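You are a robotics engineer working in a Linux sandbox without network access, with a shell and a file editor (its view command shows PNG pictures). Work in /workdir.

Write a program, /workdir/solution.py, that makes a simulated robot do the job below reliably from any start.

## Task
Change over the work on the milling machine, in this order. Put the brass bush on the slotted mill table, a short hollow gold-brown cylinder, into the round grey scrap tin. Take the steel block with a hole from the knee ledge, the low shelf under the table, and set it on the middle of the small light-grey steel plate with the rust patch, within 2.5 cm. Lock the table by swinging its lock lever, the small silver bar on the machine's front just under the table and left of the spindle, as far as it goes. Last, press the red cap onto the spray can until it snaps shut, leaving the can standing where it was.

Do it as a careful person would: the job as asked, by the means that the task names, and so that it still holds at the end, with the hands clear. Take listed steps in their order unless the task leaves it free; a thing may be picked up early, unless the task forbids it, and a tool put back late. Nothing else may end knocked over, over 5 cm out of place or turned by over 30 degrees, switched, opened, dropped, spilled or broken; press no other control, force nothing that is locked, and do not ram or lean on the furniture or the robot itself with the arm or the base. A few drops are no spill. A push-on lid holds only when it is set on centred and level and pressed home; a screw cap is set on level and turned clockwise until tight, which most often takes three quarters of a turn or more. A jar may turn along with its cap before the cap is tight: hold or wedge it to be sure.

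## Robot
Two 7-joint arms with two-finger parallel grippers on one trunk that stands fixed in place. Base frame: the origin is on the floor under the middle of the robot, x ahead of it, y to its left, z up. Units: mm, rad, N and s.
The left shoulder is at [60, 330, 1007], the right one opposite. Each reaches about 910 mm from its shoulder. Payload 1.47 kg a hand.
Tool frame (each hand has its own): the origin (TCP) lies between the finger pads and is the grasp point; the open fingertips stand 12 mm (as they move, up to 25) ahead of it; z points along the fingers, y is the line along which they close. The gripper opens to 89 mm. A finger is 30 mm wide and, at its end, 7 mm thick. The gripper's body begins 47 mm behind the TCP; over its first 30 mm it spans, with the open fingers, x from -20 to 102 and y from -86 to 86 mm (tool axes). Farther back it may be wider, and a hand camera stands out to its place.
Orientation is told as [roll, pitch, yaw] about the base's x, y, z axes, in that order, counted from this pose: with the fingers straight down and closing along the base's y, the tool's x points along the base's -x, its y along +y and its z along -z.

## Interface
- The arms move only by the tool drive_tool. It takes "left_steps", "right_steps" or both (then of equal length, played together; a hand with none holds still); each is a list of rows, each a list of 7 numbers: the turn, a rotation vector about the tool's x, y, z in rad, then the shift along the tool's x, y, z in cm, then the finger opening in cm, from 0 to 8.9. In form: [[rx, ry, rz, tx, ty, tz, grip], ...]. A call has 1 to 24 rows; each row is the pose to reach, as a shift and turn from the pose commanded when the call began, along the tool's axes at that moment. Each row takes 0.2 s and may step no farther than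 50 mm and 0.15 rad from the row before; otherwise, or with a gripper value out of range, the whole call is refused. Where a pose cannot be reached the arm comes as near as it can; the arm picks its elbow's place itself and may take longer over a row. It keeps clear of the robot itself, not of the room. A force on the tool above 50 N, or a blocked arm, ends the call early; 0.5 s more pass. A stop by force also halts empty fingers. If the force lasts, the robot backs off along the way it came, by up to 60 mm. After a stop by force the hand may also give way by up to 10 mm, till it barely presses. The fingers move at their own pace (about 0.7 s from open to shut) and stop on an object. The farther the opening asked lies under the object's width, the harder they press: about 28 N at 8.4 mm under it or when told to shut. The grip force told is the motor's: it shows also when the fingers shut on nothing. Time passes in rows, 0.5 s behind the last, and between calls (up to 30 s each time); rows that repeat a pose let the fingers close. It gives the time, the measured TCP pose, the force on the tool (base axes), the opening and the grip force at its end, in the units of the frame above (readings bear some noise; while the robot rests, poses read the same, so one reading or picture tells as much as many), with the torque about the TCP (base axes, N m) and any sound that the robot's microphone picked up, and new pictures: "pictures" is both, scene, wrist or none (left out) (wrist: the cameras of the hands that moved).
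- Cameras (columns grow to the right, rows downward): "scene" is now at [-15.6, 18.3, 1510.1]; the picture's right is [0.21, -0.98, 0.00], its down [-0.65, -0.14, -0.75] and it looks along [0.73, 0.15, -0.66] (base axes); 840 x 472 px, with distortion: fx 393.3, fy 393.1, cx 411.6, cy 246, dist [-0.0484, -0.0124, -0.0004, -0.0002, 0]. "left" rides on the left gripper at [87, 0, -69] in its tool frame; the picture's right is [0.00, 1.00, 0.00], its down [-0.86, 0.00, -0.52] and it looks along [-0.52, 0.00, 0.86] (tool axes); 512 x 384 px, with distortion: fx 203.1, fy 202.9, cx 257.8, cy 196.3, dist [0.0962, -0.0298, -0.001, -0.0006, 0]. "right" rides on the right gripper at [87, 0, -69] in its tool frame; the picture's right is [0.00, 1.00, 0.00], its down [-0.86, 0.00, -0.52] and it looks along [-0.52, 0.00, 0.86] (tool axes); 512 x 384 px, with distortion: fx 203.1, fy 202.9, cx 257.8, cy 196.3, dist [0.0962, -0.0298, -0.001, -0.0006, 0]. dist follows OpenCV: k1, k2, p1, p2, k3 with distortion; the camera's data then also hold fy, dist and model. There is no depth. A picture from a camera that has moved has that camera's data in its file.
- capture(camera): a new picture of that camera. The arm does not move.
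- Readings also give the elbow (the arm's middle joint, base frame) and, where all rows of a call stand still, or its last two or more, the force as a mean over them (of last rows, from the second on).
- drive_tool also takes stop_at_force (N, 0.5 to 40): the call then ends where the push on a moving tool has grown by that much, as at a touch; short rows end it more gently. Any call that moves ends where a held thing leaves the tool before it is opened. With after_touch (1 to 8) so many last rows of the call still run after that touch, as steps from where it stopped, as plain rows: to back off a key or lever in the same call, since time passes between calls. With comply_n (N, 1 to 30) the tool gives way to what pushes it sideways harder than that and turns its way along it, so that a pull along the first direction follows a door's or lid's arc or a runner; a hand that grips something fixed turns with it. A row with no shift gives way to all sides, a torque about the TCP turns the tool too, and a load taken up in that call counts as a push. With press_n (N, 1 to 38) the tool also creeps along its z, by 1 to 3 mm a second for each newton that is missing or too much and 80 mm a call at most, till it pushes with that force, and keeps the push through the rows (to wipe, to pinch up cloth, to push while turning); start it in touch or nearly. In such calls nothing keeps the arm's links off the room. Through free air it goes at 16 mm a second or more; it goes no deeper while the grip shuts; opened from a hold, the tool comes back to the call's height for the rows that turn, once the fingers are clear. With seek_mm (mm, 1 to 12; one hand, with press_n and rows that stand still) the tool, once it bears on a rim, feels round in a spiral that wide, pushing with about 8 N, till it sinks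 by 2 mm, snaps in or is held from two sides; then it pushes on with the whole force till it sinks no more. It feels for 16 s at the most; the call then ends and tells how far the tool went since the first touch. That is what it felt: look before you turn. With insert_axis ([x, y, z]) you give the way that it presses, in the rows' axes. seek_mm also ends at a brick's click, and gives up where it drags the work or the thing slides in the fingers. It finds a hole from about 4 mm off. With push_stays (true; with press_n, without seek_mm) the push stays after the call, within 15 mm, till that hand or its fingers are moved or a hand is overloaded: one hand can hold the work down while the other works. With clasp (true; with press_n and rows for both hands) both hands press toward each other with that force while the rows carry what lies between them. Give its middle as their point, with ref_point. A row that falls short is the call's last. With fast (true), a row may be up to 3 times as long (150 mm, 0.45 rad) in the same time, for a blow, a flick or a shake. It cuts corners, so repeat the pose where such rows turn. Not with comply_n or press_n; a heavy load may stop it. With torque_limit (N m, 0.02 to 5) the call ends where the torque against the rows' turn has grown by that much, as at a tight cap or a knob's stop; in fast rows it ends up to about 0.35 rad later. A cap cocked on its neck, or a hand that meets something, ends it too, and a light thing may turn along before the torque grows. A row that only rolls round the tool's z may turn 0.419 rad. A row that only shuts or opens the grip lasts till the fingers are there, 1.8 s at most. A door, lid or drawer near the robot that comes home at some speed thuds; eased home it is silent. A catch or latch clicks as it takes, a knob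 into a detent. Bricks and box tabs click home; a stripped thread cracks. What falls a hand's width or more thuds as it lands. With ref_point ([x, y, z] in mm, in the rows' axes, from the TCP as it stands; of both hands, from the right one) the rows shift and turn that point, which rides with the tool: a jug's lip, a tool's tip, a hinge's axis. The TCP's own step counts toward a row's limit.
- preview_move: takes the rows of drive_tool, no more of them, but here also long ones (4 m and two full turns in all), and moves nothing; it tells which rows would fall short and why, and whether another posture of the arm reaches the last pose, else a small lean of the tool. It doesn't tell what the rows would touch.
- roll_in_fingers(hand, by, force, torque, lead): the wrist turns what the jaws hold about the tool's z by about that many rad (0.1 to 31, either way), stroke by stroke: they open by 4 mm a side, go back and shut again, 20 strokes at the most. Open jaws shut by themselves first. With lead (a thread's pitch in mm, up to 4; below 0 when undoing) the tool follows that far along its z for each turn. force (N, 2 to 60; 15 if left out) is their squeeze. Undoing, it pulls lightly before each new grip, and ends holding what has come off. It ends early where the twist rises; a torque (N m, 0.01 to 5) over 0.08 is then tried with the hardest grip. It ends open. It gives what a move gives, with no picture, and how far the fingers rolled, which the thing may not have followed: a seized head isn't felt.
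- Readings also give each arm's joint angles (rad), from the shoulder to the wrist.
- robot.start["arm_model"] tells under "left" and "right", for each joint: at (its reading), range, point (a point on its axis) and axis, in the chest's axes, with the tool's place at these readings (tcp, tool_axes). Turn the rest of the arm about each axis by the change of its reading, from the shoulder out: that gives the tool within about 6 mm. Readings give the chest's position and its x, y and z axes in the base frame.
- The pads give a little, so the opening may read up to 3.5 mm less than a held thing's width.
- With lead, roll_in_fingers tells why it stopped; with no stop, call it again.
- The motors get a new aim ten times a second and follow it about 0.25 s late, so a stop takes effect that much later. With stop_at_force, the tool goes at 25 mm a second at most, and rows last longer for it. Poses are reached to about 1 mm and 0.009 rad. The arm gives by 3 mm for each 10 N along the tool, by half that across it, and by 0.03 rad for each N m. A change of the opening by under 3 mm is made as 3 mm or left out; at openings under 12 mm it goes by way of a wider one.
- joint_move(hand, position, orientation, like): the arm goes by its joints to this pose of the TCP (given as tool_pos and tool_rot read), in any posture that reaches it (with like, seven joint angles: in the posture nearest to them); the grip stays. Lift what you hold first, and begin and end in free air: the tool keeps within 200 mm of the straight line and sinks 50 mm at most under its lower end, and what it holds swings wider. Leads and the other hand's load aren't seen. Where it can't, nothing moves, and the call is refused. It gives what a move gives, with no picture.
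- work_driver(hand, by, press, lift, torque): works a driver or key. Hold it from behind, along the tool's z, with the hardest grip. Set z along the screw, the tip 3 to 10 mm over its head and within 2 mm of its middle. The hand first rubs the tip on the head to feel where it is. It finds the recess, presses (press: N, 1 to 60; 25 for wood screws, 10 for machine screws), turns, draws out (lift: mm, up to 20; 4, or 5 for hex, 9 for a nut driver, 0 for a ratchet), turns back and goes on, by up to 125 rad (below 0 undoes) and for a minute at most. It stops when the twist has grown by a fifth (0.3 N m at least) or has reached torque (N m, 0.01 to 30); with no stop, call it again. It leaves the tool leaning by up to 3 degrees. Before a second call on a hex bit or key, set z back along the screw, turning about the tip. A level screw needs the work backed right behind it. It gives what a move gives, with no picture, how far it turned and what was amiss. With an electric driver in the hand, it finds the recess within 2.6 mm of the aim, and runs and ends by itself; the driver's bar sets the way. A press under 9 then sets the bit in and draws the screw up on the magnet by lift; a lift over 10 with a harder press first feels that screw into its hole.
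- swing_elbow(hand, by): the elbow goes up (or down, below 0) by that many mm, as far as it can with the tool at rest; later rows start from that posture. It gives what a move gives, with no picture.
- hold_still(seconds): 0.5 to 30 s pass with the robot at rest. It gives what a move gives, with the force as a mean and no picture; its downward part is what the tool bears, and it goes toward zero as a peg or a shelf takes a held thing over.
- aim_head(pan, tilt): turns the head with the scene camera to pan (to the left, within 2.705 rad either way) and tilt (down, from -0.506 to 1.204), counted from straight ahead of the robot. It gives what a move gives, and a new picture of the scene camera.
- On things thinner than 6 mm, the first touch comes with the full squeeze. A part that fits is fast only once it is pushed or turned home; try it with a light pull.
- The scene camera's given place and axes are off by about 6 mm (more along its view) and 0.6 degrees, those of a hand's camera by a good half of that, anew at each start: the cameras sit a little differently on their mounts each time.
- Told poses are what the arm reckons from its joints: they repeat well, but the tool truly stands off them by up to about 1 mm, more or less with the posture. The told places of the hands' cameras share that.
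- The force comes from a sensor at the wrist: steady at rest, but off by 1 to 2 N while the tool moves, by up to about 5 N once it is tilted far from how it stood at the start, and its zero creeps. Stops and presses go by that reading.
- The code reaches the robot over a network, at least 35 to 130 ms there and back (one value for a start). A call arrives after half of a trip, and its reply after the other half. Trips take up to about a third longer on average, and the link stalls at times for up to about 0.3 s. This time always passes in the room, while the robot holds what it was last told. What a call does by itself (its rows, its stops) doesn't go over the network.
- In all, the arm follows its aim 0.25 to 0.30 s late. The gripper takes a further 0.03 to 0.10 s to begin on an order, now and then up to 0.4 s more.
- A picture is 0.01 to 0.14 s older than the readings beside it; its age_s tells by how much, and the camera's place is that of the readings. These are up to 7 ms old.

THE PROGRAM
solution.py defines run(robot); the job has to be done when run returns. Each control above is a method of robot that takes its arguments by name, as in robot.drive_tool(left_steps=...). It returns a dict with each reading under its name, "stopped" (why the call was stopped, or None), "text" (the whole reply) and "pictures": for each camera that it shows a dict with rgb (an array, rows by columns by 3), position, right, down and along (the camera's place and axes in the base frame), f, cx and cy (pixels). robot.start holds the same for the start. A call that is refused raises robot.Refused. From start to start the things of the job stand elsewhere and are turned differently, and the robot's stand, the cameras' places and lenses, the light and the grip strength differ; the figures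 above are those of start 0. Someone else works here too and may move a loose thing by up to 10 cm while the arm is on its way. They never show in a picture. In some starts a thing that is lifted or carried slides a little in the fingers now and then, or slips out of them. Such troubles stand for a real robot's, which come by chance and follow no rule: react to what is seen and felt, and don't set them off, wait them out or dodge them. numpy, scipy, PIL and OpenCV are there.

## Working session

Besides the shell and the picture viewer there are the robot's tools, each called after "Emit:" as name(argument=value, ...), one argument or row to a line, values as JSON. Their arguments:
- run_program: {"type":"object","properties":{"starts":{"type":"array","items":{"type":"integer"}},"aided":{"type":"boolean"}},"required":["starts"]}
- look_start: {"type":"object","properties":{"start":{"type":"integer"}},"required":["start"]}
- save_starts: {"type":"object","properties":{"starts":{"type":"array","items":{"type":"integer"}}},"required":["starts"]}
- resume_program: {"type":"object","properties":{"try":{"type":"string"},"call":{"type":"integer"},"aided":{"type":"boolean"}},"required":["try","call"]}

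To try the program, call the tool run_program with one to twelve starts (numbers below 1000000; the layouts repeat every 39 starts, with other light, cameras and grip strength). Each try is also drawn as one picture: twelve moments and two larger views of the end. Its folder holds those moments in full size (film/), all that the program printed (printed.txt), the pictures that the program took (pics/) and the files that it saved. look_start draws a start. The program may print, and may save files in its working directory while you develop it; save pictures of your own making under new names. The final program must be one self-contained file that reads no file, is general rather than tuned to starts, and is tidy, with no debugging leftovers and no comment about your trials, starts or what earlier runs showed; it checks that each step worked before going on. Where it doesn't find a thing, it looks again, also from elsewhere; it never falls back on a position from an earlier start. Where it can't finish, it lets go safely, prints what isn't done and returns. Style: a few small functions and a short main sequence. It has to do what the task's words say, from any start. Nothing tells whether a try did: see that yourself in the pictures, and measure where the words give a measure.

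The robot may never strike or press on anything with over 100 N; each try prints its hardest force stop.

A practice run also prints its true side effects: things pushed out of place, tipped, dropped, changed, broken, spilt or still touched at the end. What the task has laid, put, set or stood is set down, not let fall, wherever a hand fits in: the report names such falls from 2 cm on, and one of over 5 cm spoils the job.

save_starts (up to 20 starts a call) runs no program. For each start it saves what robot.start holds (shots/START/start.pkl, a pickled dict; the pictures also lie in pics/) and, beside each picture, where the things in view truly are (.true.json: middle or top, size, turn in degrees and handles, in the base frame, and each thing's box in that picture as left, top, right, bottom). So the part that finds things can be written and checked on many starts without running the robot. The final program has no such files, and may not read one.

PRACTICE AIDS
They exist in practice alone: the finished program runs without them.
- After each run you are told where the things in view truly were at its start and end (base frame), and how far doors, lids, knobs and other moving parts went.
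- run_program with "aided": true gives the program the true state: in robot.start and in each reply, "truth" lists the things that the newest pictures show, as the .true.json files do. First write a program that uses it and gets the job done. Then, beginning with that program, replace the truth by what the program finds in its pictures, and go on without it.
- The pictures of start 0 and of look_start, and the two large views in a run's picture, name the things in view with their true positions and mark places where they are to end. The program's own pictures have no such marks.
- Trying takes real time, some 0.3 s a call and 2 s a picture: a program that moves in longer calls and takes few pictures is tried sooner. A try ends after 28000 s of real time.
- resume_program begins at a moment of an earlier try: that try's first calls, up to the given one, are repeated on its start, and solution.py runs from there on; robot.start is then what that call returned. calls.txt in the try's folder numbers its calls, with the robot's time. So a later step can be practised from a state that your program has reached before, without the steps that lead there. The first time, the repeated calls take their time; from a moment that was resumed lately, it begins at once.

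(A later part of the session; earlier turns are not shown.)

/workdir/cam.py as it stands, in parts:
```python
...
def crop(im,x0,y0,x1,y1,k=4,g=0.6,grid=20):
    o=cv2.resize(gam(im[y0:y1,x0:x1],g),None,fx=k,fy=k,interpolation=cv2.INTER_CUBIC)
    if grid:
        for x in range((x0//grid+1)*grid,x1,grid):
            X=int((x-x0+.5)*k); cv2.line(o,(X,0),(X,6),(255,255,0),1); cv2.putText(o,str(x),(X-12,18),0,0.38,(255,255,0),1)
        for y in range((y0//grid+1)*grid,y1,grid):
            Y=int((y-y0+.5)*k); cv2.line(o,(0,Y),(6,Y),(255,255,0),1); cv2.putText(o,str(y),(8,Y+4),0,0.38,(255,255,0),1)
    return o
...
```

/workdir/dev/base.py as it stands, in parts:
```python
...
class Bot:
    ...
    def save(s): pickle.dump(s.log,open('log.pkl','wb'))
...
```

Emit:
run_program(
  starts=[223,224,225,226,227,228,229,230,231,232,233,234],
)

```text
start 223: the program ran to its end; ended at 267 s after 152 calls; force stops 0; side effects: none; picture: runs/029_start223/film.png
truly, at the start (base frame, mm): blind bush middle [665.0, 303.0, 978.0], turned -90.0 degrees; scrap tin middle [751.0, 433.0, 970.0], turned 20.0 degrees; half-chamfered steel block middle [492.0, 215.0, 746.0], turned -76.0 degrees; steel plate middle [665.0, 303.0, 948.0], turned -90.0 degrees; table lock lever middle [570.0, 215.0, 815.0], turned to 0.0 degrees (shut 0.0, open 70.0); penetrating oil can middle [587.0, -176.0, 1021.0], turned 140.0 degrees; quill lock lever middle [693.0, -48.0, 1332.0], turned to 0.0 degrees (shut 0.0, open 80.0); lid middle [605.0, -80.0, 963.0], turned -90.0 degrees; quill middle [725.0, 80.0, 1292.0], slid to -0.0 (shut 0.0, open 60.0); spindle middle [725.0, 80.0, 1168.0], turned to 0.0 degrees (shut 0.0, open 360.0)
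truly, at the end (base frame, mm): blind bush middle [749.0, 437.0, 974.0], turned -80.0 degrees; scrap tin middle [749.0, 436.0, 970.0], turned 19.0 degrees; half-chamfered steel block middle [665.0, 302.0, 974.0], turned -93.0 degrees; steel plate middle [665.0, 303.0, 948.0], turned -90.0 degrees; table lock lever middle [570.0, 222.0, 806.0], turned to 70.0 degrees (shut 0.0, open 70.0); penetrating oil can middle [586.0, -175.0, 1021.0], turned 140.0 degrees; raw steel block middle [373.0, -790.0, 922.0], turned -89.0 degrees; green tray middle [50.0, -870.0, 914.0], turned -89.0 degrees; red tray middle [330.0, -870.0, 914.0], turned -91.0 degrees; plug gauge middle [-126.0, -799.0, 908.0], turned -75.0 degrees
truly, parts that move: table lock lever turns from 0 (shut) to 70 (open) degrees: 0 at the start, 0 to 70 on the way, 70 at the end; quill lock lever turns from 0 (shut) to 80 (open) degrees: 0 at the start, 0 to 0 on the way, 0 at the end; quill slides from 0 (shut) to 60 (open) mm: -0 at the start, -0 to -0 on the way, -0 at the end; spindle turns from 0 (shut) to 360 (open) degrees: 0 at the start, 0 to 0 on the way, 0 at the end; saddle lock lever turns from 0 (shut) to 70 (open) degrees: 0 at the start, 0 to 0 on the way, 0 at the end; mill table slides from -60 (shut) to 60 (open) mm: 0 at the start, 0 to 0 on the way, 0 at the end; right table handwheel turns from 0 (shut) to 360 (open) degrees: 0 at the start, 0 to 0 on the way, 0 at the end; left table handwheel turns from 0 (shut) to 360 (open) degrees: 0 at the start, 0 to 0 on the way, 0 at the end
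All done.

start 224: the program ran to its end; ended at 249 s after 139 calls; force stops 0; side effects: none; picture: runs/029_start224/film.png
truly, at the start (base frame, mm): blind bush middle [665.0, 245.0, 978.0], turned -90.0 degrees; scrap tin middle [645.0, 394.0, 970.0], turned -90.0 degrees; half-chamfered steel block middle [492.0, 165.0, 746.0], turned -76.0 degrees; steel plate middle [665.0, 245.0, 948.0], turned -90.0 degrees; table lock lever middle [570.0, 165.0, 815.0], turned to 0.0 degrees (shut 0.0, open 70.0); penetrating oil can middle [744.0, -265.0, 1021.0], turned -57.0 degrees; mains switch middle [558.0, -25.0, 1422.0], turned to 90.0 degrees (shut 0.0, open 90.0); lid middle [605.0, -130.0, 963.0], turned -90.0 degrees; quill middle [725.0, 30.0, 1292.0], slid to -0.0 (shut 0.0, open 60.0); spindle middle [725.0, 30.0, 1168.0], turned to 0.0 degrees (shut 0.0, open 360.0)
truly, at the end (base frame, mm): blind bush middle [639.0, 393.0, 974.0], turned -73.0 degrees; scrap tin middle [641.0, 394.0, 970.0], turned -88.0 degrees; half-chamfered steel block middle [665.0, 244.0, 974.0], turned -98.0 degrees; steel plate middle [665.0, 245.0, 948.0], turned -90.0 degrees; table lock lever middle [570.0, 172.0, 806.0], turned to 70.0 degrees (shut 0.0, open 70.0); penetrating oil can middle [743.0, -266.0, 1021.0], turned -57.0 degrees; raw steel block middle [373.0, -840.0, 922.0], turned -89.0 degrees; green tray middle [50.0, -920.0, 914.0], turned -89.0 degrees; red tray middle [330.0, -920.0, 914.0], turned -91.0 degrees; raw steel block middle [373.0, -920.0, 922.0], turned -86.0 degrees
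truly, parts that move: table lock lever turns from 0 (shut) to 70 (open) degrees: 0 at the start, 0 to 70 on the way, 70 at the end; mains switch turns from 0 (shut) to 90 (open) degrees: 90 at the start, 90 to 90 on the way, 90 at the end; quill slides from 0 (shut) to 60 (open) mm: -0 at the start, -0 to -0 on the way, -0 at the end; spindle turns from 0 (shut) to 360 (open) degrees: 0 at the start, 0 to 0 on the way, 0 at the end; saddle lock lever turns from 0 (shut) to 70 (open) degrees: 0 at the start, 0 to 0 on the way, 0 at the end; mill table slides from -60 (shut) to 60 (open) mm: 0 at the start, 0 to 0 on the way, 0 at the end; right table handwheel turns from 0 (shut) to 360 (open) degrees: 0 at the start, 0 to 0 on the way, 0 at the end; left table handwheel turns from 0 (shut) to 360 (open) degrees: 0 at the start, 0 to 0 on the way, 0 at the end
All done.

start 225: the program ran to its end; ended at 256 s after 143 calls; force stops 0; side effects: none; picture: runs/029_start225/film.png
truly, at the start (base frame, mm): blind bush middle [665.0, 303.0, 978.0], turned -90.0 degrees; scrap tin middle [645.0, 452.0, 970.0], turned -90.0 degrees; half-chamfered steel block middle [492.0, 215.0, 746.0], turned -76.0 degrees; steel plate middle [665.0, 303.0, 948.0], turned -90.0 degrees; table lock lever middle [570.0, 215.0, 815.0], turned to 0.0 degrees (shut 0.0, open 70.0); penetrating oil can middle [679.0, -245.0, 1021.0], turned 29.0 degrees; mains switch middle [558.0, 25.0, 1422.0], turned to 90.0 degrees (shut 0.0, open 90.0); quill lock lever middle [693.0, -48.0, 1332.0], turned to 0.0 degrees (shut 0.0, open 80.0); lid middle [605.0, -80.0, 963.0], turned -90.0 degrees; quill middle [725.0, 80.0, 1292.0], slid to -0.0 (shut 0.0, open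 60.0); spindle middle [725.0, 80.0, 1168.0], turned to 0.0 degrees (shut 0.0, open 360.0)
truly, at the end (base frame, mm): blind bush middle [645.0, 457.0, 974.0], turned -76.0 degrees; scrap tin middle [644.0, 455.0, 970.0], turned -90.0 degrees; half-chamfered steel block middle [666.0, 303.0, 974.0], turned -93.0 degrees; steel plate middle [665.0, 303.0, 948.0], turned -90.0 degrees; table lock lever middle [570.0, 222.0, 806.0], turned to 70.0 degrees (shut 0.0, open 70.0); penetrating oil can middle [680.0, -245.0, 1021.0], turned 29.0 degrees; green tray middle [50.0, -870.0, 914.0], turned -89.0 degrees; red tray middle [330.0, -870.0, 914.0], turned -91.0 degrees; plug gauge middle [-126.0, -799.0, 908.0], turned -75.0 degrees
truly, parts that move: table lock lever turns from 0 (shut) to 70 (open) degrees: 0 at the start, 0 to 70 on the way, 70 at the end; mains switch turns from 0 (shut) to 90 (open) degrees: 90 at the start, 90 to 90 on the way, 90 at the end; quill lock lever turns from 0 (shut) to 80 (open) degrees: 0 at the start, 0 to 0 on the way, 0 at the end; quill slides from 0 (shut) to 60 (open) mm: -0 at the start, -0 to -0 on the way, -0 at the end; spindle turns from 0 (shut) to 360 (open) degrees: 0 at the start, 0 to 0 on the way, 0 at the end; saddle lock lever turns from 0 (shut) to 70 (open) degrees: 0 at the start, 0 to 0 on the way, 0 at the end; mill table slides from -60 (shut) to 60 (open) mm: 0 at the start, 0 to 0 on the way, 0 at the end; right table handwheel turns from 0 (shut) to 360 (open) degrees: 0 at the start, 0 to 0 on the way, 0 at the end
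All done.

start 226: the program ran to its end; ended at 248 s after 141 calls; force stops 0; side effects: none; picture: runs/029_start226/film.png
truly, at the start (base frame, mm): blind bush middle [715.0, 225.0, 978.0], turned -90.0 degrees; scrap tin middle [636.0, 436.0, 970.0], turned -8.0 degrees; half-chamfered steel block middle [542.0, 215.0, 746.0], turned -76.0 degrees; steel plate middle [715.0, 225.0, 948.0], turned -90.0 degrees; table lock lever middle [620.0, 215.0, 815.0], turned to 0.0 degrees (shut 0.0, open 70.0); penetrating oil can middle [796.0, -159.0, 1021.0], turned 160.0 degrees; quill lock lever middle [743.0, -48.0, 1332.0], turned to 0.0 degrees (shut 0.0, open 80.0)
truly, at the end (base frame, mm): blind bush middle [637.0, 438.0, 974.0], turned -69.0 degrees; scrap tin middle [636.0, 437.0, 970.0], turned -8.0 degrees; half-chamfered steel block middle [717.0, 224.0, 974.0], turned -99.0 degrees; steel plate middle [715.0, 225.0, 948.0], turned -90.0 degrees; table lock lever middle [620.0, 222.0, 806.0], turned to 70.0 degrees (shut 0.0, open 70.0); penetrating oil can middle [797.0, -159.0, 1021.0], turned 160.0 degrees; green tray middle [100.0, -870.0, 914.0], turned -89.0 degrees; raw steel block middle [423.0, -790.0, 922.0], turned -89.0 degrees; plug gauge middle [-76.0, -799.0, 908.0], turned -75.0 degrees; red tray middle [380.0, -870.0, 914.0], turned -91.0 degrees
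truly, parts that move: table lock lever turns from 0 (shut) to 70 (open) degrees: 0 at the start, 0 to 70 on the way, 70 at the end; quill lock lever turns from 0 (shut) to 80 (open) degrees: 0 at the start, 0 to 0 on the way, 0 at the end; spindle turns from 0 (shut) to 360 (open) degrees: 0 at the start, 0 to 0 on the way, 0 at the end; quill slides from 0 (shut) to 60 (open) mm: -0 at the start, -0 to -0 on the way, -0 at the end; saddle lock lever turns from 0 (shut) to 70 (open) degrees: 0 at the start, 0 to 0 on the way, 0 at the end; mill table slides from -60 (shut) to 60 (open) mm: 0 at the start, 0 to 0 on the way, 0 at the end; right table handwheel turns from 0 (shut) to 360 (open) degrees: 0 at the start, 0 to 0 on the way, 0 at the end; left table handwheel turns from 0 (shut) to 360 (open) degrees: 0 at the start, 0 to 0 on the way, 0 at the end
All done.

start 227: the program ran to its end; ended at 261 s after 153 calls; force stops 0; side effects: none; picture: runs/029_start227/film.png
truly, at the start (base frame, mm): blind bush middle [615.0, 246.0, 978.0], turned -90.0 degrees; scrap tin middle [593.0, 364.0, 970.0], turned 15.0 degrees; half-chamfered steel block middle [487.0, 169.0, 747.0], turned 95.0 degrees; steel plate middle [615.0, 246.0, 948.0], turned -90.0 degrees; table lock lever middle [520.0, 165.0, 815.0], turned to 0.0 degrees (shut 0.0, open 70.0); penetrating oil can middle [693.0, -218.0, 1021.0], turned 54.0 degrees; lid middle [555.0, -130.0, 963.0], turned -90.0 degrees; spindle middle [675.0, 30.0, 1168.0], turned to 0.0 degrees (shut 0.0, open 360.0); quill middle [675.0, 30.0, 1292.0], slid to -0.0 (shut 0.0, open 60.0); saddle lock lever middle [513.0, -172.0, 805.0], turned to 0.0 degrees (shut 0.0, open 70.0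); flat file middle [681.0, -376.0, 947.0], turned -94.0 degrees; mill table middle [649.0, 54.0, 911.0], slid to 0.0 (shut -60.0, open 60.0)
truly, at the end (base frame, mm): blind bush middle [590.0, 363.0, 974.0], turned -75.0 degrees; scrap tin middle [591.0, 363.0, 970.0], turned 15.0 degrees; half-chamfered steel block middle [613.0, 246.0, 974.0], turned 136.0 degrees; steel plate middle [615.0, 246.0, 948.0], turned -90.0 degrees; table lock lever middle [520.0, 172.0, 806.0], turned to 70.0 degrees (shut 0.0, open 70.0); penetrating oil can middle [693.0, -218.0, 1021.0], turned 54.0 degrees; red tray middle [280.0, -920.0, 914.0], turned -91.0 degrees; green tray middle [0.0, -920.0, 914.0], turned -89.0 degrees
truly, parts that move: table lock lever turns from 0 (shut) to 70 (open) degrees: 0 at the start, 0 to 70 on the way, 70 at the end; spindle turns from 0 (shut) to 360 (open) degrees: 0 at the start, 0 to 0 on the way, 0 at the end; quill slides from 0 (shut) to 60 (open) mm: -0 at the start, -0 to -0 on the way, -0 at the end; saddle lock lever turns from 0 (shut) to 70 (open) degrees: 0 at the start, 0 to 0 on the way, 0 at the end; mill table slides from -60 (shut) to 60 (open) mm: 0 at the start, 0 to 0 on the way, 0 at the end; left table handwheel turns from 0 (shut) to 360 (open) degrees: 0 at the start, 0 to 0 on the way, 0 at the end; right table handwheel turns from 0 (shut) to 360 (open) degrees: 0 at the start, 0 to 0 on the way, 0 at the end; saddle slides from -20 (shut) to 40 (open) mm: 0 at the start, 0 to 0 on the way, 0 at the end
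All done.

start 228: the program ran to its end; ended at 261 s after 150 calls; force stops 0; side effects: none; picture: runs/029_start228/film.png
truly, at the start (base frame, mm): blind bush middle [665.0, 185.0, 978.0], turned -90.0 degrees; scrap tin middle [647.0, 348.0, 970.0], turned -98.0 degrees; half-chamfered steel block middle [535.0, 168.0, 747.0], turned -81.0 degrees; steel plate middle [665.0, 185.0, 948.0], turned -90.0 degrees; table lock lever middle [570.0, 165.0, 815.0], turned to 0.0 degrees (shut 0.0, open 70.0); penetrating oil can middle [756.0, -235.0, 1021.0], turned -154.0 degrees; quill lock lever middle [693.0, -98.0, 1332.0], turned to 0.0 degrees (shut 0.0, open 80.0); lid middle [605.0, -130.0, 963.0], turned -90.0 degrees; spindle middle [725.0, 30.0, 1168.0], turned to 0.0 degrees (shut 0.0, open 360.0); quill middle [725.0, 30.0, 1292.0], slid to -0.0 (shut 0.0, open 60.0)
truly, at the end (base frame, mm): blind bush middle [643.0, 346.0, 974.0], turned -75.0 degrees; scrap tin middle [645.0, 346.0, 970.0], turned -97.0 degrees; half-chamfered steel block middle [665.0, 186.0, 974.0], turned -50.0 degrees; steel plate middle [665.0, 185.0, 948.0], turned -90.0 degrees; table lock lever middle [570.0, 172.0, 806.0], turned to 70.0 degrees (shut 0.0, open 70.0); penetrating oil can middle [757.0, -236.0, 1021.0], turned -154.0 degrees; green tray middle [50.0, -920.0, 914.0], turned -89.0 degrees
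truly, parts that move: table lock lever turns from 0 (shut) to 70 (open) degrees: 0 at the start, 0 to 70 on the way, 70 at the end; quill lock lever turns from 0 (shut) to 80 (open) degrees: 0 at the start, 0 to 0 on the way, 0 at the end; spindle turns from 0 (shut) to 360 (open) degrees: 0 at the start, 0 to 0 on the way, 0 at the end; quill slides from 0 (shut) to 60 (open) mm: -0 at the start, -0 to -0 on the way, -0 at the end; saddle lock lever turns from 0 (shut) to 70 (open) degrees: 0 at the start, 0 to 0 on the way, 0 at the end; mill table slides from -60 (shut) to 60 (open) mm: 0 at the start, 0 to 0 on the way, 0 at the end; right table handwheel turns from 0 (shut) to 360 (open) degrees: 0 at the start, 0 to 0 on the way, 0 at the end; left table handwheel turns from 0 (shut) to 360 (open) degrees: 0 at the start, 0 to 0 on the way, 0 at the end
All done.

start 229: the program ran to its end; ended at 247 s after 144 calls; force stops 0; side effects: none; picture: runs/029_start229/film.png
truly, at the start (base frame, mm): blind bush middle [715.0, 172.0, 978.0], turned -90.0 degrees; scrap tin middle [798.0, 388.0, 970.0], turned -128.0 degrees; half-chamfered steel block middle [542.0, 165.0, 746.0], turned -76.0 degrees; steel plate middle [715.0, 172.0, 948.0], turned -90.0 degrees; table lock lever middle [620.0, 165.0, 815.0], turned to 0.0 degrees (shut 0.0, open 70.0); penetrating oil can middle [669.0, -277.0, 1021.0], turned -75.0 degrees; mains switch middle [608.0, -25.0, 1422.0], turned to 90.0 degrees (shut 0.0, open 90.0); speed dial middle [608.0, -25.0, 1475.0], turned to 0.0 degrees (shut -50.0, open 50.0); start button middle [611.0, 5.0, 1540.0], slid to -0.0 (shut 0.0, open 5.0); stop button middle [611.0, -55.0, 1540.0], slid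 to -0.0 (shut 0.0, open 5.0); quill lock lever middle [743.0, -98.0, 1332.0], turned to 0.0 degrees (shut 0.0, open 80.0); lid middle [655.0, -130.0, 963.0], turned -90.0 degrees
truly, at the end (base frame, mm): blind bush middle [794.0, 389.0, 974.0], turned -73.0 degrees; scrap tin middle [794.0, 389.0, 970.0], turned -130.0 degrees; half-chamfered steel block middle [715.0, 171.0, 974.0], turned -104.0 degrees; steel plate middle [715.0, 172.0, 948.0], turned -90.0 degrees; table lock lever middle [620.0, 172.0, 806.0], turned to 70.0 degrees (shut 0.0, open 70.0); penetrating oil can middle [669.0, -277.0, 1021.0], turned -75.0 degrees; green tray middle [100.0, -920.0, 914.0], turned -89.0 degrees; plug gauge middle [-76.0, -849.0, 908.0], turned -75.0 degrees; red tray middle [380.0, -920.0, 914.0], turned -91.0 degrees
truly, parts that move: table lock lever turns from 0 (shut) to 70 (open) degrees: 0 at the start, 0 to 70 on the way, 70 at the end; mains switch turns from 0 (shut) to 90 (open) degrees: 90 at the start, 90 to 90 on the way, 90 at the end; speed dial turns from -50 (shut) to 50 (open) degrees: 0 at the start, 0 to 0 on the way, 0 at the end; start button slides from 0 (shut) to 5 (open) mm: -0 at the start, -0 to -0 on the way, -0 at the end; stop button slides from 0 (shut) to 5 (open) mm: -0 at the start, -0 to -0 on the way, -0 at the end; quill lock lever turns from 0 (shut) to 80 (open) degrees: 0 at the start, 0 to 0 on the way, 0 at the end; spindle turns from 0 (shut) to 360 (open) degrees: 0 at the start, 0 to 0 on the way, 0 at the end; quill slides from 0 (shut) to 60 (open) mm: -0 at the start, -0 to -0 on the way, -0 at the end
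All done.

start 230: the program ran to its end; ended at 246 s after 144 calls; force stops 0; side effects: none; picture: runs/029_start230/film.png
truly, at the start (base frame, mm): blind bush middle [715.0, 252.0, 978.0], turned -90.0 degrees; scrap tin middle [761.0, 399.0, 970.0], turned 97.0 degrees; half-chamfered steel block middle [582.0, 168.0, 747.0], turned -96.0 degrees; steel plate middle [715.0, 252.0, 948.0], turned -90.0 degrees; table lock lever middle [620.0, 165.0, 815.0], turned to 0.0 degrees (shut 0.0, open 70.0); penetrating oil can middle [811.0, -266.0, 1021.0], turned -53.0 degrees; mains switch middle [608.0, -25.0, 1422.0], turned to 90.0 degrees (shut 0.0, open 90.0); speed dial middle [608.0, -25.0, 1475.0], turned to 0.0 degrees (shut -50.0, open 50.0); quill lock lever middle [743.0, -98.0, 1332.0], turned to 0.0 degrees (shut 0.0, open 80.0)
truly, at the end (base frame, mm): blind bush middle [761.0, 401.0, 974.0], turned -75.0 degrees; scrap tin middle [761.0, 400.0, 970.0], turned 96.0 degrees; half-chamfered steel block middle [718.0, 252.0, 974.0], turned -96.0 degrees; steel plate middle [715.0, 252.0, 948.0], turned -90.0 degrees; table lock lever middle [620.0, 172.0, 806.0], turned to 70.0 degrees (shut 0.0, open 70.0); penetrating oil can middle [812.0, -266.0, 1021.0], turned -53.0 degrees; green tray middle [100.0, -920.0, 914.0], turned -89.0 degrees; plug gauge middle [-76.0, -849.0, 908.0], turned -75.0 degrees
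truly, parts that move: table lock lever turns from 0 (shut) to 70 (open) degrees: 0 at the start, 0 to 70 on the way, 70 at the end; mains switch turns from 0 (shut) to 90 (open) degrees: 90 at the start, 90 to 90 on the way, 90 at the end; speed dial turns from -50 (shut) to 50 (open) degrees: 0 at the start, 0 to 0 on the way, 0 at the end; quill lock lever turns from 0 (shut) to 80 (open) degrees: 0 at the start, 0 to 0 on the way, 0 at the end; quill slides from 0 (shut) to 60 (open) mm: -0 at the start, -0 to -0 on the way, -0 at the end; spindle turns from 0 (shut) to 360 (open) degrees: 0 at the start, 0 to 0 on the way, 0 at the end; feed lever turns from 0 (shut) to 66 (open) degrees: -0 at the start, -0 to -0 on the way, -0 at the end; saddle lock lever turns from 0 (shut) to 70 (open) degrees: 0 at the start, 0 to 0 on the way, 0 at the end
All done.

start 231: the program ran to its end; ended at 274 s after 156 calls; force stops 0; side effects: none; picture: runs/029_start231/film.png
truly, at the start (base frame, mm): blind bush middle [665.0, 246.0, 978.0], turned -90.0 degrees; scrap tin middle [706.0, 389.0, 970.0], turned 40.0 degrees; half-chamfered steel block middle [468.0, 171.0, 746.0], turned 2.0 degrees; steel plate middle [665.0, 246.0, 948.0], turned -90.0 degrees; table lock lever middle [570.0, 165.0, 815.0], turned to 0.0 degrees (shut 0.0, open 70.0); penetrating oil can middle [757.0, -243.0, 1021.0], turned 172.0 degrees; quill lock lever middle [693.0, -98.0, 1332.0], turned to 0.0 degrees (shut 0.0, open 80.0); lid middle [605.0, -130.0, 963.0], turned -90.0 degrees; quill middle [725.0, 30.0, 1292.0], slid to -0.0 (shut 0.0, open 60.0); spindle middle [725.0, 30.0, 1168.0], turned to 0.0 degrees (shut 0.0, open 360.0)
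truly, at the end (base frame, mm): blind bush middle [703.0, 389.0, 974.0], turned -76.0 degrees; scrap tin middle [704.0, 389.0, 970.0], turned 40.0 degrees; half-chamfered steel block middle [666.0, 246.0, 974.0], turned 43.0 degrees; steel plate middle [665.0, 246.0, 948.0], turned -90.0 degrees; table lock lever middle [570.0, 172.0, 806.0], turned to 70.0 degrees (shut 0.0, open 70.0); penetrating oil can middle [757.0, -243.0, 1021.0], turned 172.0 degrees; green tray middle [50.0, -920.0, 914.0], turned -89.0 degrees
truly, parts that move: table lock lever turns from 0 (shut) to 70 (open) degrees: 0 at the start, 0 to 70 on the way, 70 at the end; quill lock lever turns from 0 (shut) to 80 (open) degrees: 0 at the start, 0 to 0 on the way, 0 at the end; quill slides from 0 (shut) to 60 (open) mm: -0 at the start, -0 to -0 on the way, -0 at the end; spindle turns from 0 (shut) to 360 (open) degrees: 0 at the start, 0 to 0 on the way, 0 at the end; saddle lock lever turns from 0 (shut) to 70 (open) degrees: 0 at the start, 0 to 0 on the way, 0 at the end; mill table slides from -60 (shut) to 60 (open) mm: 0 at the start, 0 to 0 on the way, 0 at the end; right table handwheel turns from 0 (shut) to 360 (open) degrees: 0 at the start, 0 to 0 on the way, 0 at the end; left table handwheel turns from 0 (shut) to 360 (open) degrees: 0 at the start, 0 to 0 on the way, 0 at the end
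All done.

start 232: the program ran to its end; ended at 274 s after 160 calls; force stops 0; side effects: none; picture: runs/029_start232/film.png
truly, at the start (base frame, mm): blind bush middle [615.0, 238.0, 978.0], turned -90.0 degrees; scrap tin middle [692.0, 376.0, 970.0], turned -82.0 degrees; half-chamfered steel block middle [442.0, 165.0, 746.0], turned -76.0 degrees; steel plate middle [615.0, 238.0, 948.0], turned -90.0 degrees; table lock lever middle [520.0, 165.0, 815.0], turned to 0.0 degrees (shut 0.0, open 70.0); penetrating oil can middle [698.0, -287.0, 1021.0], turned -97.0 degrees; mains switch middle [508.0, -25.0, 1422.0], turned to 90.0 degrees (shut 0.0, open 90.0); quill lock lever middle [643.0, -98.0, 1332.0], turned to 0.0 degrees (shut 0.0, open 80.0); lid middle [555.0, -130.0, 963.0], turned -90.0 degrees; speed dial middle [508.0, -25.0, 1475.0], turned to 0.0 degrees (shut -50.0, open 50.0); spindle middle [675.0, 30.0, 1168.0], turned to 0.0 degrees (shut 0.0, open 360.0); quill middle [675.0, 30.0, 1292.0], slid to -0.0 (shut 0.0, open 60.0); start button middle [511.0, 5.0, 1540.0], slid to -0.0 (shut 0.0, open 5.0); stop button middle [511.0, -55.0, 1540.0], slid to -0.0 (shut 0.0, open 5.0); flat file middle [681.0, -376.0, 947.0], turned -94.0 degrees; saddle lock lever middle [513.0, -172.0, 805.0], turned to 0.0 degrees (shut 0.0, open 70.0)
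truly, at the end (base frame, mm): blind bush middle [687.0, 378.0, 974.0], turned -74.0 degrees; scrap tin middle [689.0, 377.0, 970.0], turned -83.0 degrees; half-chamfered steel block middle [615.0, 238.0, 974.0], turned -99.0 degrees; steel plate middle [615.0, 238.0, 948.0], turned -90.0 degrees; table lock lever middle [520.0, 172.0, 806.0], turned to 70.0 degrees (shut 0.0, open 70.0); penetrating oil can middle [696.0, -287.0, 1021.0], turned -97.0 degrees; red tray middle [280.0, -920.0, 914.0], turned -91.0 degrees; green tray middle [0.0, -920.0, 914.0], turned -89.0 degrees
truly, parts that move: table lock lever turns from 0 (shut) to 70 (open) degrees: 0 at the start, 0 to 70 on the way, 70 at the end; mains switch turns from 0 (shut) to 90 (open) degrees: 90 at the start, 90 to 90 on the way, 90 at the end; quill lock lever turns from 0 (shut) to 80 (open) degrees: 0 at the start, 0 to 0 on the way, 0 at the end; speed dial turns from -50 (shut) to 50 (open) degrees: 0 at the start, 0 to 0 on the way, 0 at the end; spindle turns from 0 (shut) to 360 (open) degrees: 0 at the start, 0 to 0 on the way, 0 at the end; quill slides from 0 (shut) to 60 (open) mm: -0 at the start, -0 to -0 on the way, -0 at the end; start button slides from 0 (shut) to 5 (open) mm: -0 at the start, -0 to -0 on the way, -0 at the end; stop button slides from 0 (shut) to 5 (open) mm: -0 at the start, -0 to -0 on the way, -0 at the end
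scrap_bush: the left hand did not get through (stopped in row 3 (left hand): the held thing left the tool; the commanded pose is now the measured one)
All done.

start 233: the program ran to its end; ended at 240 s after 143 calls; force stops 0; side effects: none; picture: runs/029_start233/film.png
truly, at the start (base frame, mm): blind bush middle [615.0, 251.0, 978.0], turned -90.0 degrees; scrap tin middle [663.0, 373.0, 970.0], turned -15.0 degrees; half-chamfered steel block middle [442.0, 165.0, 746.0], turned -76.0 degrees; steel plate middle [615.0, 251.0, 948.0], turned -90.0 degrees; table lock lever middle [520.0, 165.0, 815.0], turned to 0.0 degrees (shut 0.0, open 70.0); penetrating oil can middle [664.0, -153.0, 1021.0], turned -154.0 degrees; mains switch middle [508.0, -25.0, 1422.0], turned to 90.0 degrees (shut 0.0, open 90.0); quill lock lever middle [643.0, -98.0, 1332.0], turned to 0.0 degrees (shut 0.0, open 80.0); lid middle [555.0, -130.0, 963.0], turned -90.0 degrees; spindle middle [675.0, 30.0, 1168.0], turned to 0.0 degrees (shut 0.0, open 360.0); quill middle [675.0, 30.0, 1292.0], slid to -0.0 (shut 0.0, open 60.0); saddle lock lever middle [513.0, -172.0, 805.0], turned to 0.0 degrees (shut 0.0, open 70.0); mill table middle [649.0, 54.0, 911.0], slid to 0.0 (shut -60.0, open 60.0); flat file middle [681.0, -376.0, 947.0], turned -94.0 degrees
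truly, at the end (base frame, mm): blind bush middle [659.0, 371.0, 974.0], turned -75.0 degrees; scrap tin middle [661.0, 372.0, 970.0], turned -14.0 degrees; half-chamfered steel block middle [614.0, 250.0, 974.0], turned -98.0 degrees; steel plate middle [615.0, 251.0, 948.0], turned -90.0 degrees; table lock lever middle [520.0, 172.0, 806.0], turned to 70.0 degrees (shut 0.0, open 70.0); penetrating oil can middle [663.0, -152.0, 1021.0], turned -153.0 degrees; red tray middle [280.0, -920.0, 914.0], turned -91.0 degrees; green tray middle [0.0, -920.0, 914.0], turned -89.0 degrees
truly, parts that move: table lock lever turns from 0 (shut) to 70 (open) degrees: 0 at the start, 0 to 70 on the way, 70 at the end; mains switch turns from 0 (shut) to 90 (open) degrees: 90 at the start, 90 to 90 on the way, 90 at the end; quill lock lever turns from 0 (shut) to 80 (open) degrees: 0 at the start, 0 to 0 on the way, 0 at the end; spindle turns from 0 (shut) to 360 (open) degrees: 0 at the start, 0 to 0 on the way, 0 at the end; quill slides from 0 (shut) to 60 (open) mm: -0 at the start, -0 to -0 on the way, -0 at the end; saddle lock lever turns from 0 (shut) to 70 (open) degrees: 0 at the start, 0 to 0 on the way, 0 at the end; mill table slides from -60 (shut) to 60 (open) mm: 0 at the start, 0 to 0 on the way, 0 at the end; left table handwheel turns from 0 (shut) to 360 (open) degrees: 0 at the start, 0 to 0 on the way, 0 at the end
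All done.

start 234: the program ran to its end; ended at 250 s after 141 calls; force stops 0; side effects: none; picture: runs/029_start234/film.png
truly, at the start (base frame, mm): blind bush middle [665.0, 235.0, 978.0], turned -90.0 degrees; scrap tin middle [684.0, 383.0, 970.0], turned -37.0 degrees; half-chamfered steel block middle [509.0, 170.0, 746.0], turned -115.0 degrees; steel plate middle [665.0, 235.0, 948.0], turned -90.0 degrees; table lock lever middle [570.0, 165.0, 815.0], turned to 0.0 degrees (shut 0.0, open 70.0); penetrating oil can middle [745.0, -270.0, 1021.0], turned -165.0 degrees; mains switch middle [558.0, -25.0, 1422.0], turned to 90.0 degrees (shut 0.0, open 90.0); speed dial middle [558.0, -25.0, 1475.0], turned to 0.0 degrees (shut -50.0, open 50.0); quill lock lever middle [693.0, -98.0, 1332.0], turned to 0.0 degrees (shut 0.0, open 80.0); lid middle [605.0, -130.0, 963.0], turned -90.0 degrees; quill middle [725.0, 30.0, 1292.0], slid to -0.0 (shut 0.0, open 60.0); spindle middle [725.0, 30.0, 1168.0], turned to 0.0 degrees (shut 0.0, open 360.0)
truly, at the end (base frame, mm): blind bush middle [681.0, 386.0, 974.0], turned -75.0 degrees; scrap tin middle [682.0, 384.0, 970.0], turned -38.0 degrees; half-chamfered steel block middle [664.0, 235.0, 974.0], turned -99.0 degrees; steel plate middle [665.0, 235.0, 948.0], turned -90.0 degrees; table lock lever middle [570.0, 172.0, 806.0], turned to 70.0 degrees (shut 0.0, open 70.0); penetrating oil can middle [745.0, -270.0, 1021.0], turned -165.0 degrees; raw steel block middle [373.0, -840.0, 922.0], turned -89.0 degrees; green tray middle [50.0, -920.0, 914.0], turned -89.0 degrees; red tray middle [330.0, -920.0, 914.0], turned -91.0 degrees
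truly, parts that move: table lock lever turns from 0 (shut) to 70 (open) degrees: 0 at the start, 0 to 70 on the way, 70 at the end; mains switch turns from 0 (shut) to 90 (open) degrees: 90 at the start, 90 to 90 on the way, 90 at the end; speed dial turns from -50 (shut) to 50 (open) degrees: 0 at the start, 0 to 0 on the way, 0 at the end; quill lock lever turns from 0 (shut) to 80 (open) degrees: 0 at the start, 0 to 0 on the way, 0 at the end; quill slides from 0 (shut) to 60 (open) mm: -0 at the start, -0 to -0 on the way, -0 at the end; spindle turns from 0 (shut) to 360 (open) degrees: 0 at the start, 0 to 0 on the way, 0 at the end; saddle lock lever turns from 0 (shut) to 70 (open) degrees: 0 at the start, 0 to 0 on the way, 0 at the end; mill table slides from -60 (shut) to 60 (open) mm: 0 at the start, 0 to 0 on the way, 0 at the end
All done.
```

View /workdir/runs/029_start232/film.png

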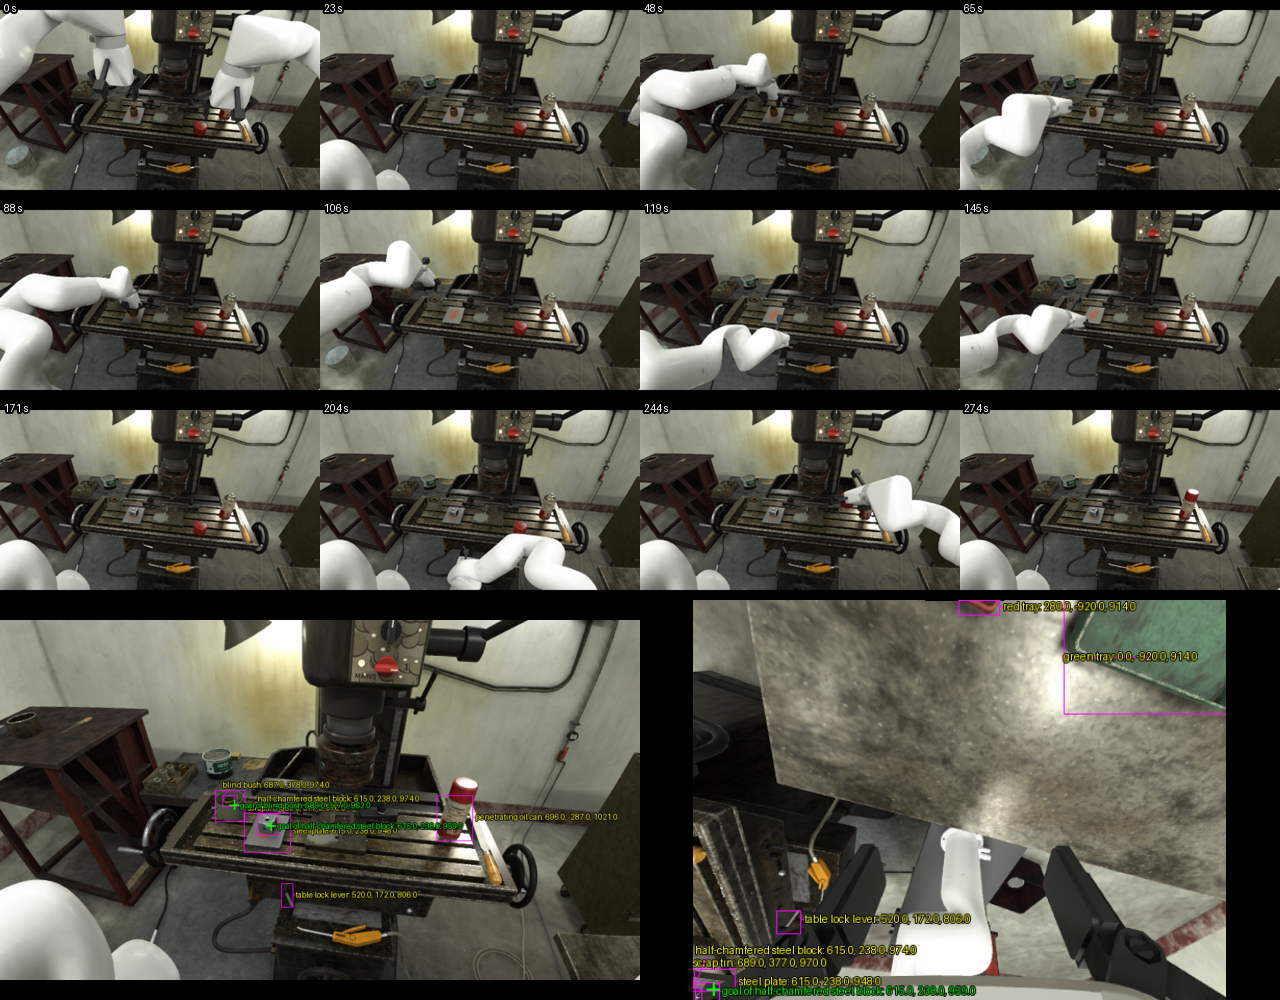

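```bash
cd /workdir && ls runs/029_start232 runs/029_start232/film && ls runs/029_start232/pics | tail -8 && tail -30 runs/029_start232/calls.txt | cut -c1-220
```

```text
runs/029_start232:
calls.txt
film
film.png
pics
printed.txt
solution.py

runs/029_start232/film:
00_0s.png
01_23s.png
02_48s.png
03_65s.png
04_88s.png
05_106s.png
06_119s.png
07_145s.png
08_171s.png
09_204s.png
10_244s.png
11_274s.png
172_right.json
172_right.png
174_right.json
174_right.png
175_right.json
175_right.png
188_right.json
188_right.png
131 222.8 s capture
132 228.6 s joint_move
133 230.1 s drive_tool
134 231.7 s drive_tool
135 233.9 s drive_tool
136 234.0 s capture
137 235.4 s drive_tool
138 238.6 s drive_tool
139 240.2 s drive_tool
140 241.1 s drive_tool
141 243.6 s drive_tool
142 244.4 s drive_tool
143 244.5 s capture
144 247.1 s drive_tool
145 247.2 s capture
146 247.6 s capture
147 249.6 s drive_tool
148 253.6 s drive_tool
149 255.0 s drive_tool
150 256.4 s drive_tool
151 257.9 s drive_tool
152 259.4 s drive_tool
153 261.0 s drive_tool
154 263.0 s drive_tool
155 265.1 s drive_tool
156 267.0 s joint_move
157 268.4 s drive_tool
158 268.5 s capture
159 270.9 s joint_move
160 273.4 s joint_move
```

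```bash
cd /workdir && cat > capm.py <<'E'
import sys,glob,re,json,numpy as np,cv2
from PIL import Image, ImageDraw
runs=sorted(glob.glob('runs/'+sys.argv[1]))
tiles=[]
for r in runs:
    p=sorted(glob.glob(r+'/pics/*.png'))[-1]
    im=np.array(Image.open(p).convert('RGB')).astype(float)
    lg=np.log(cv2.GaussianBlur(im,(0,0),2)+8)
    red=((lg[...,0]-lg[...,1])>0.6)&((lg[...,0]-lg[...,2])>0.6)
    n,l,st,c=cv2.connectedComponentsWithStats(red.astype(np.uint8))
    k=1+st[1:,4].argmax() if n>1 else 0
    x,y=c[k]
    t=Image.open(p).convert('RGB').crop((int(x-50),int(y-45),int(x+50),int(y+85))).resize((250,325),Image.LANCZOS)
    ImageDraw.Draw(t).text((3,3),r.split('start')[1],fill='yellow')
    tiles.append(t)
W=6; H=(len(tiles)+W-1)//W
m=Image.new('RGB',(250*W,325*H))
for i,t in enumerate(tiles): m.paste(t,(250*(i%W),325*(i//W)))
m.save('v/a.png')
E
python capm.py '029_*'
```

```text
(no output)
```

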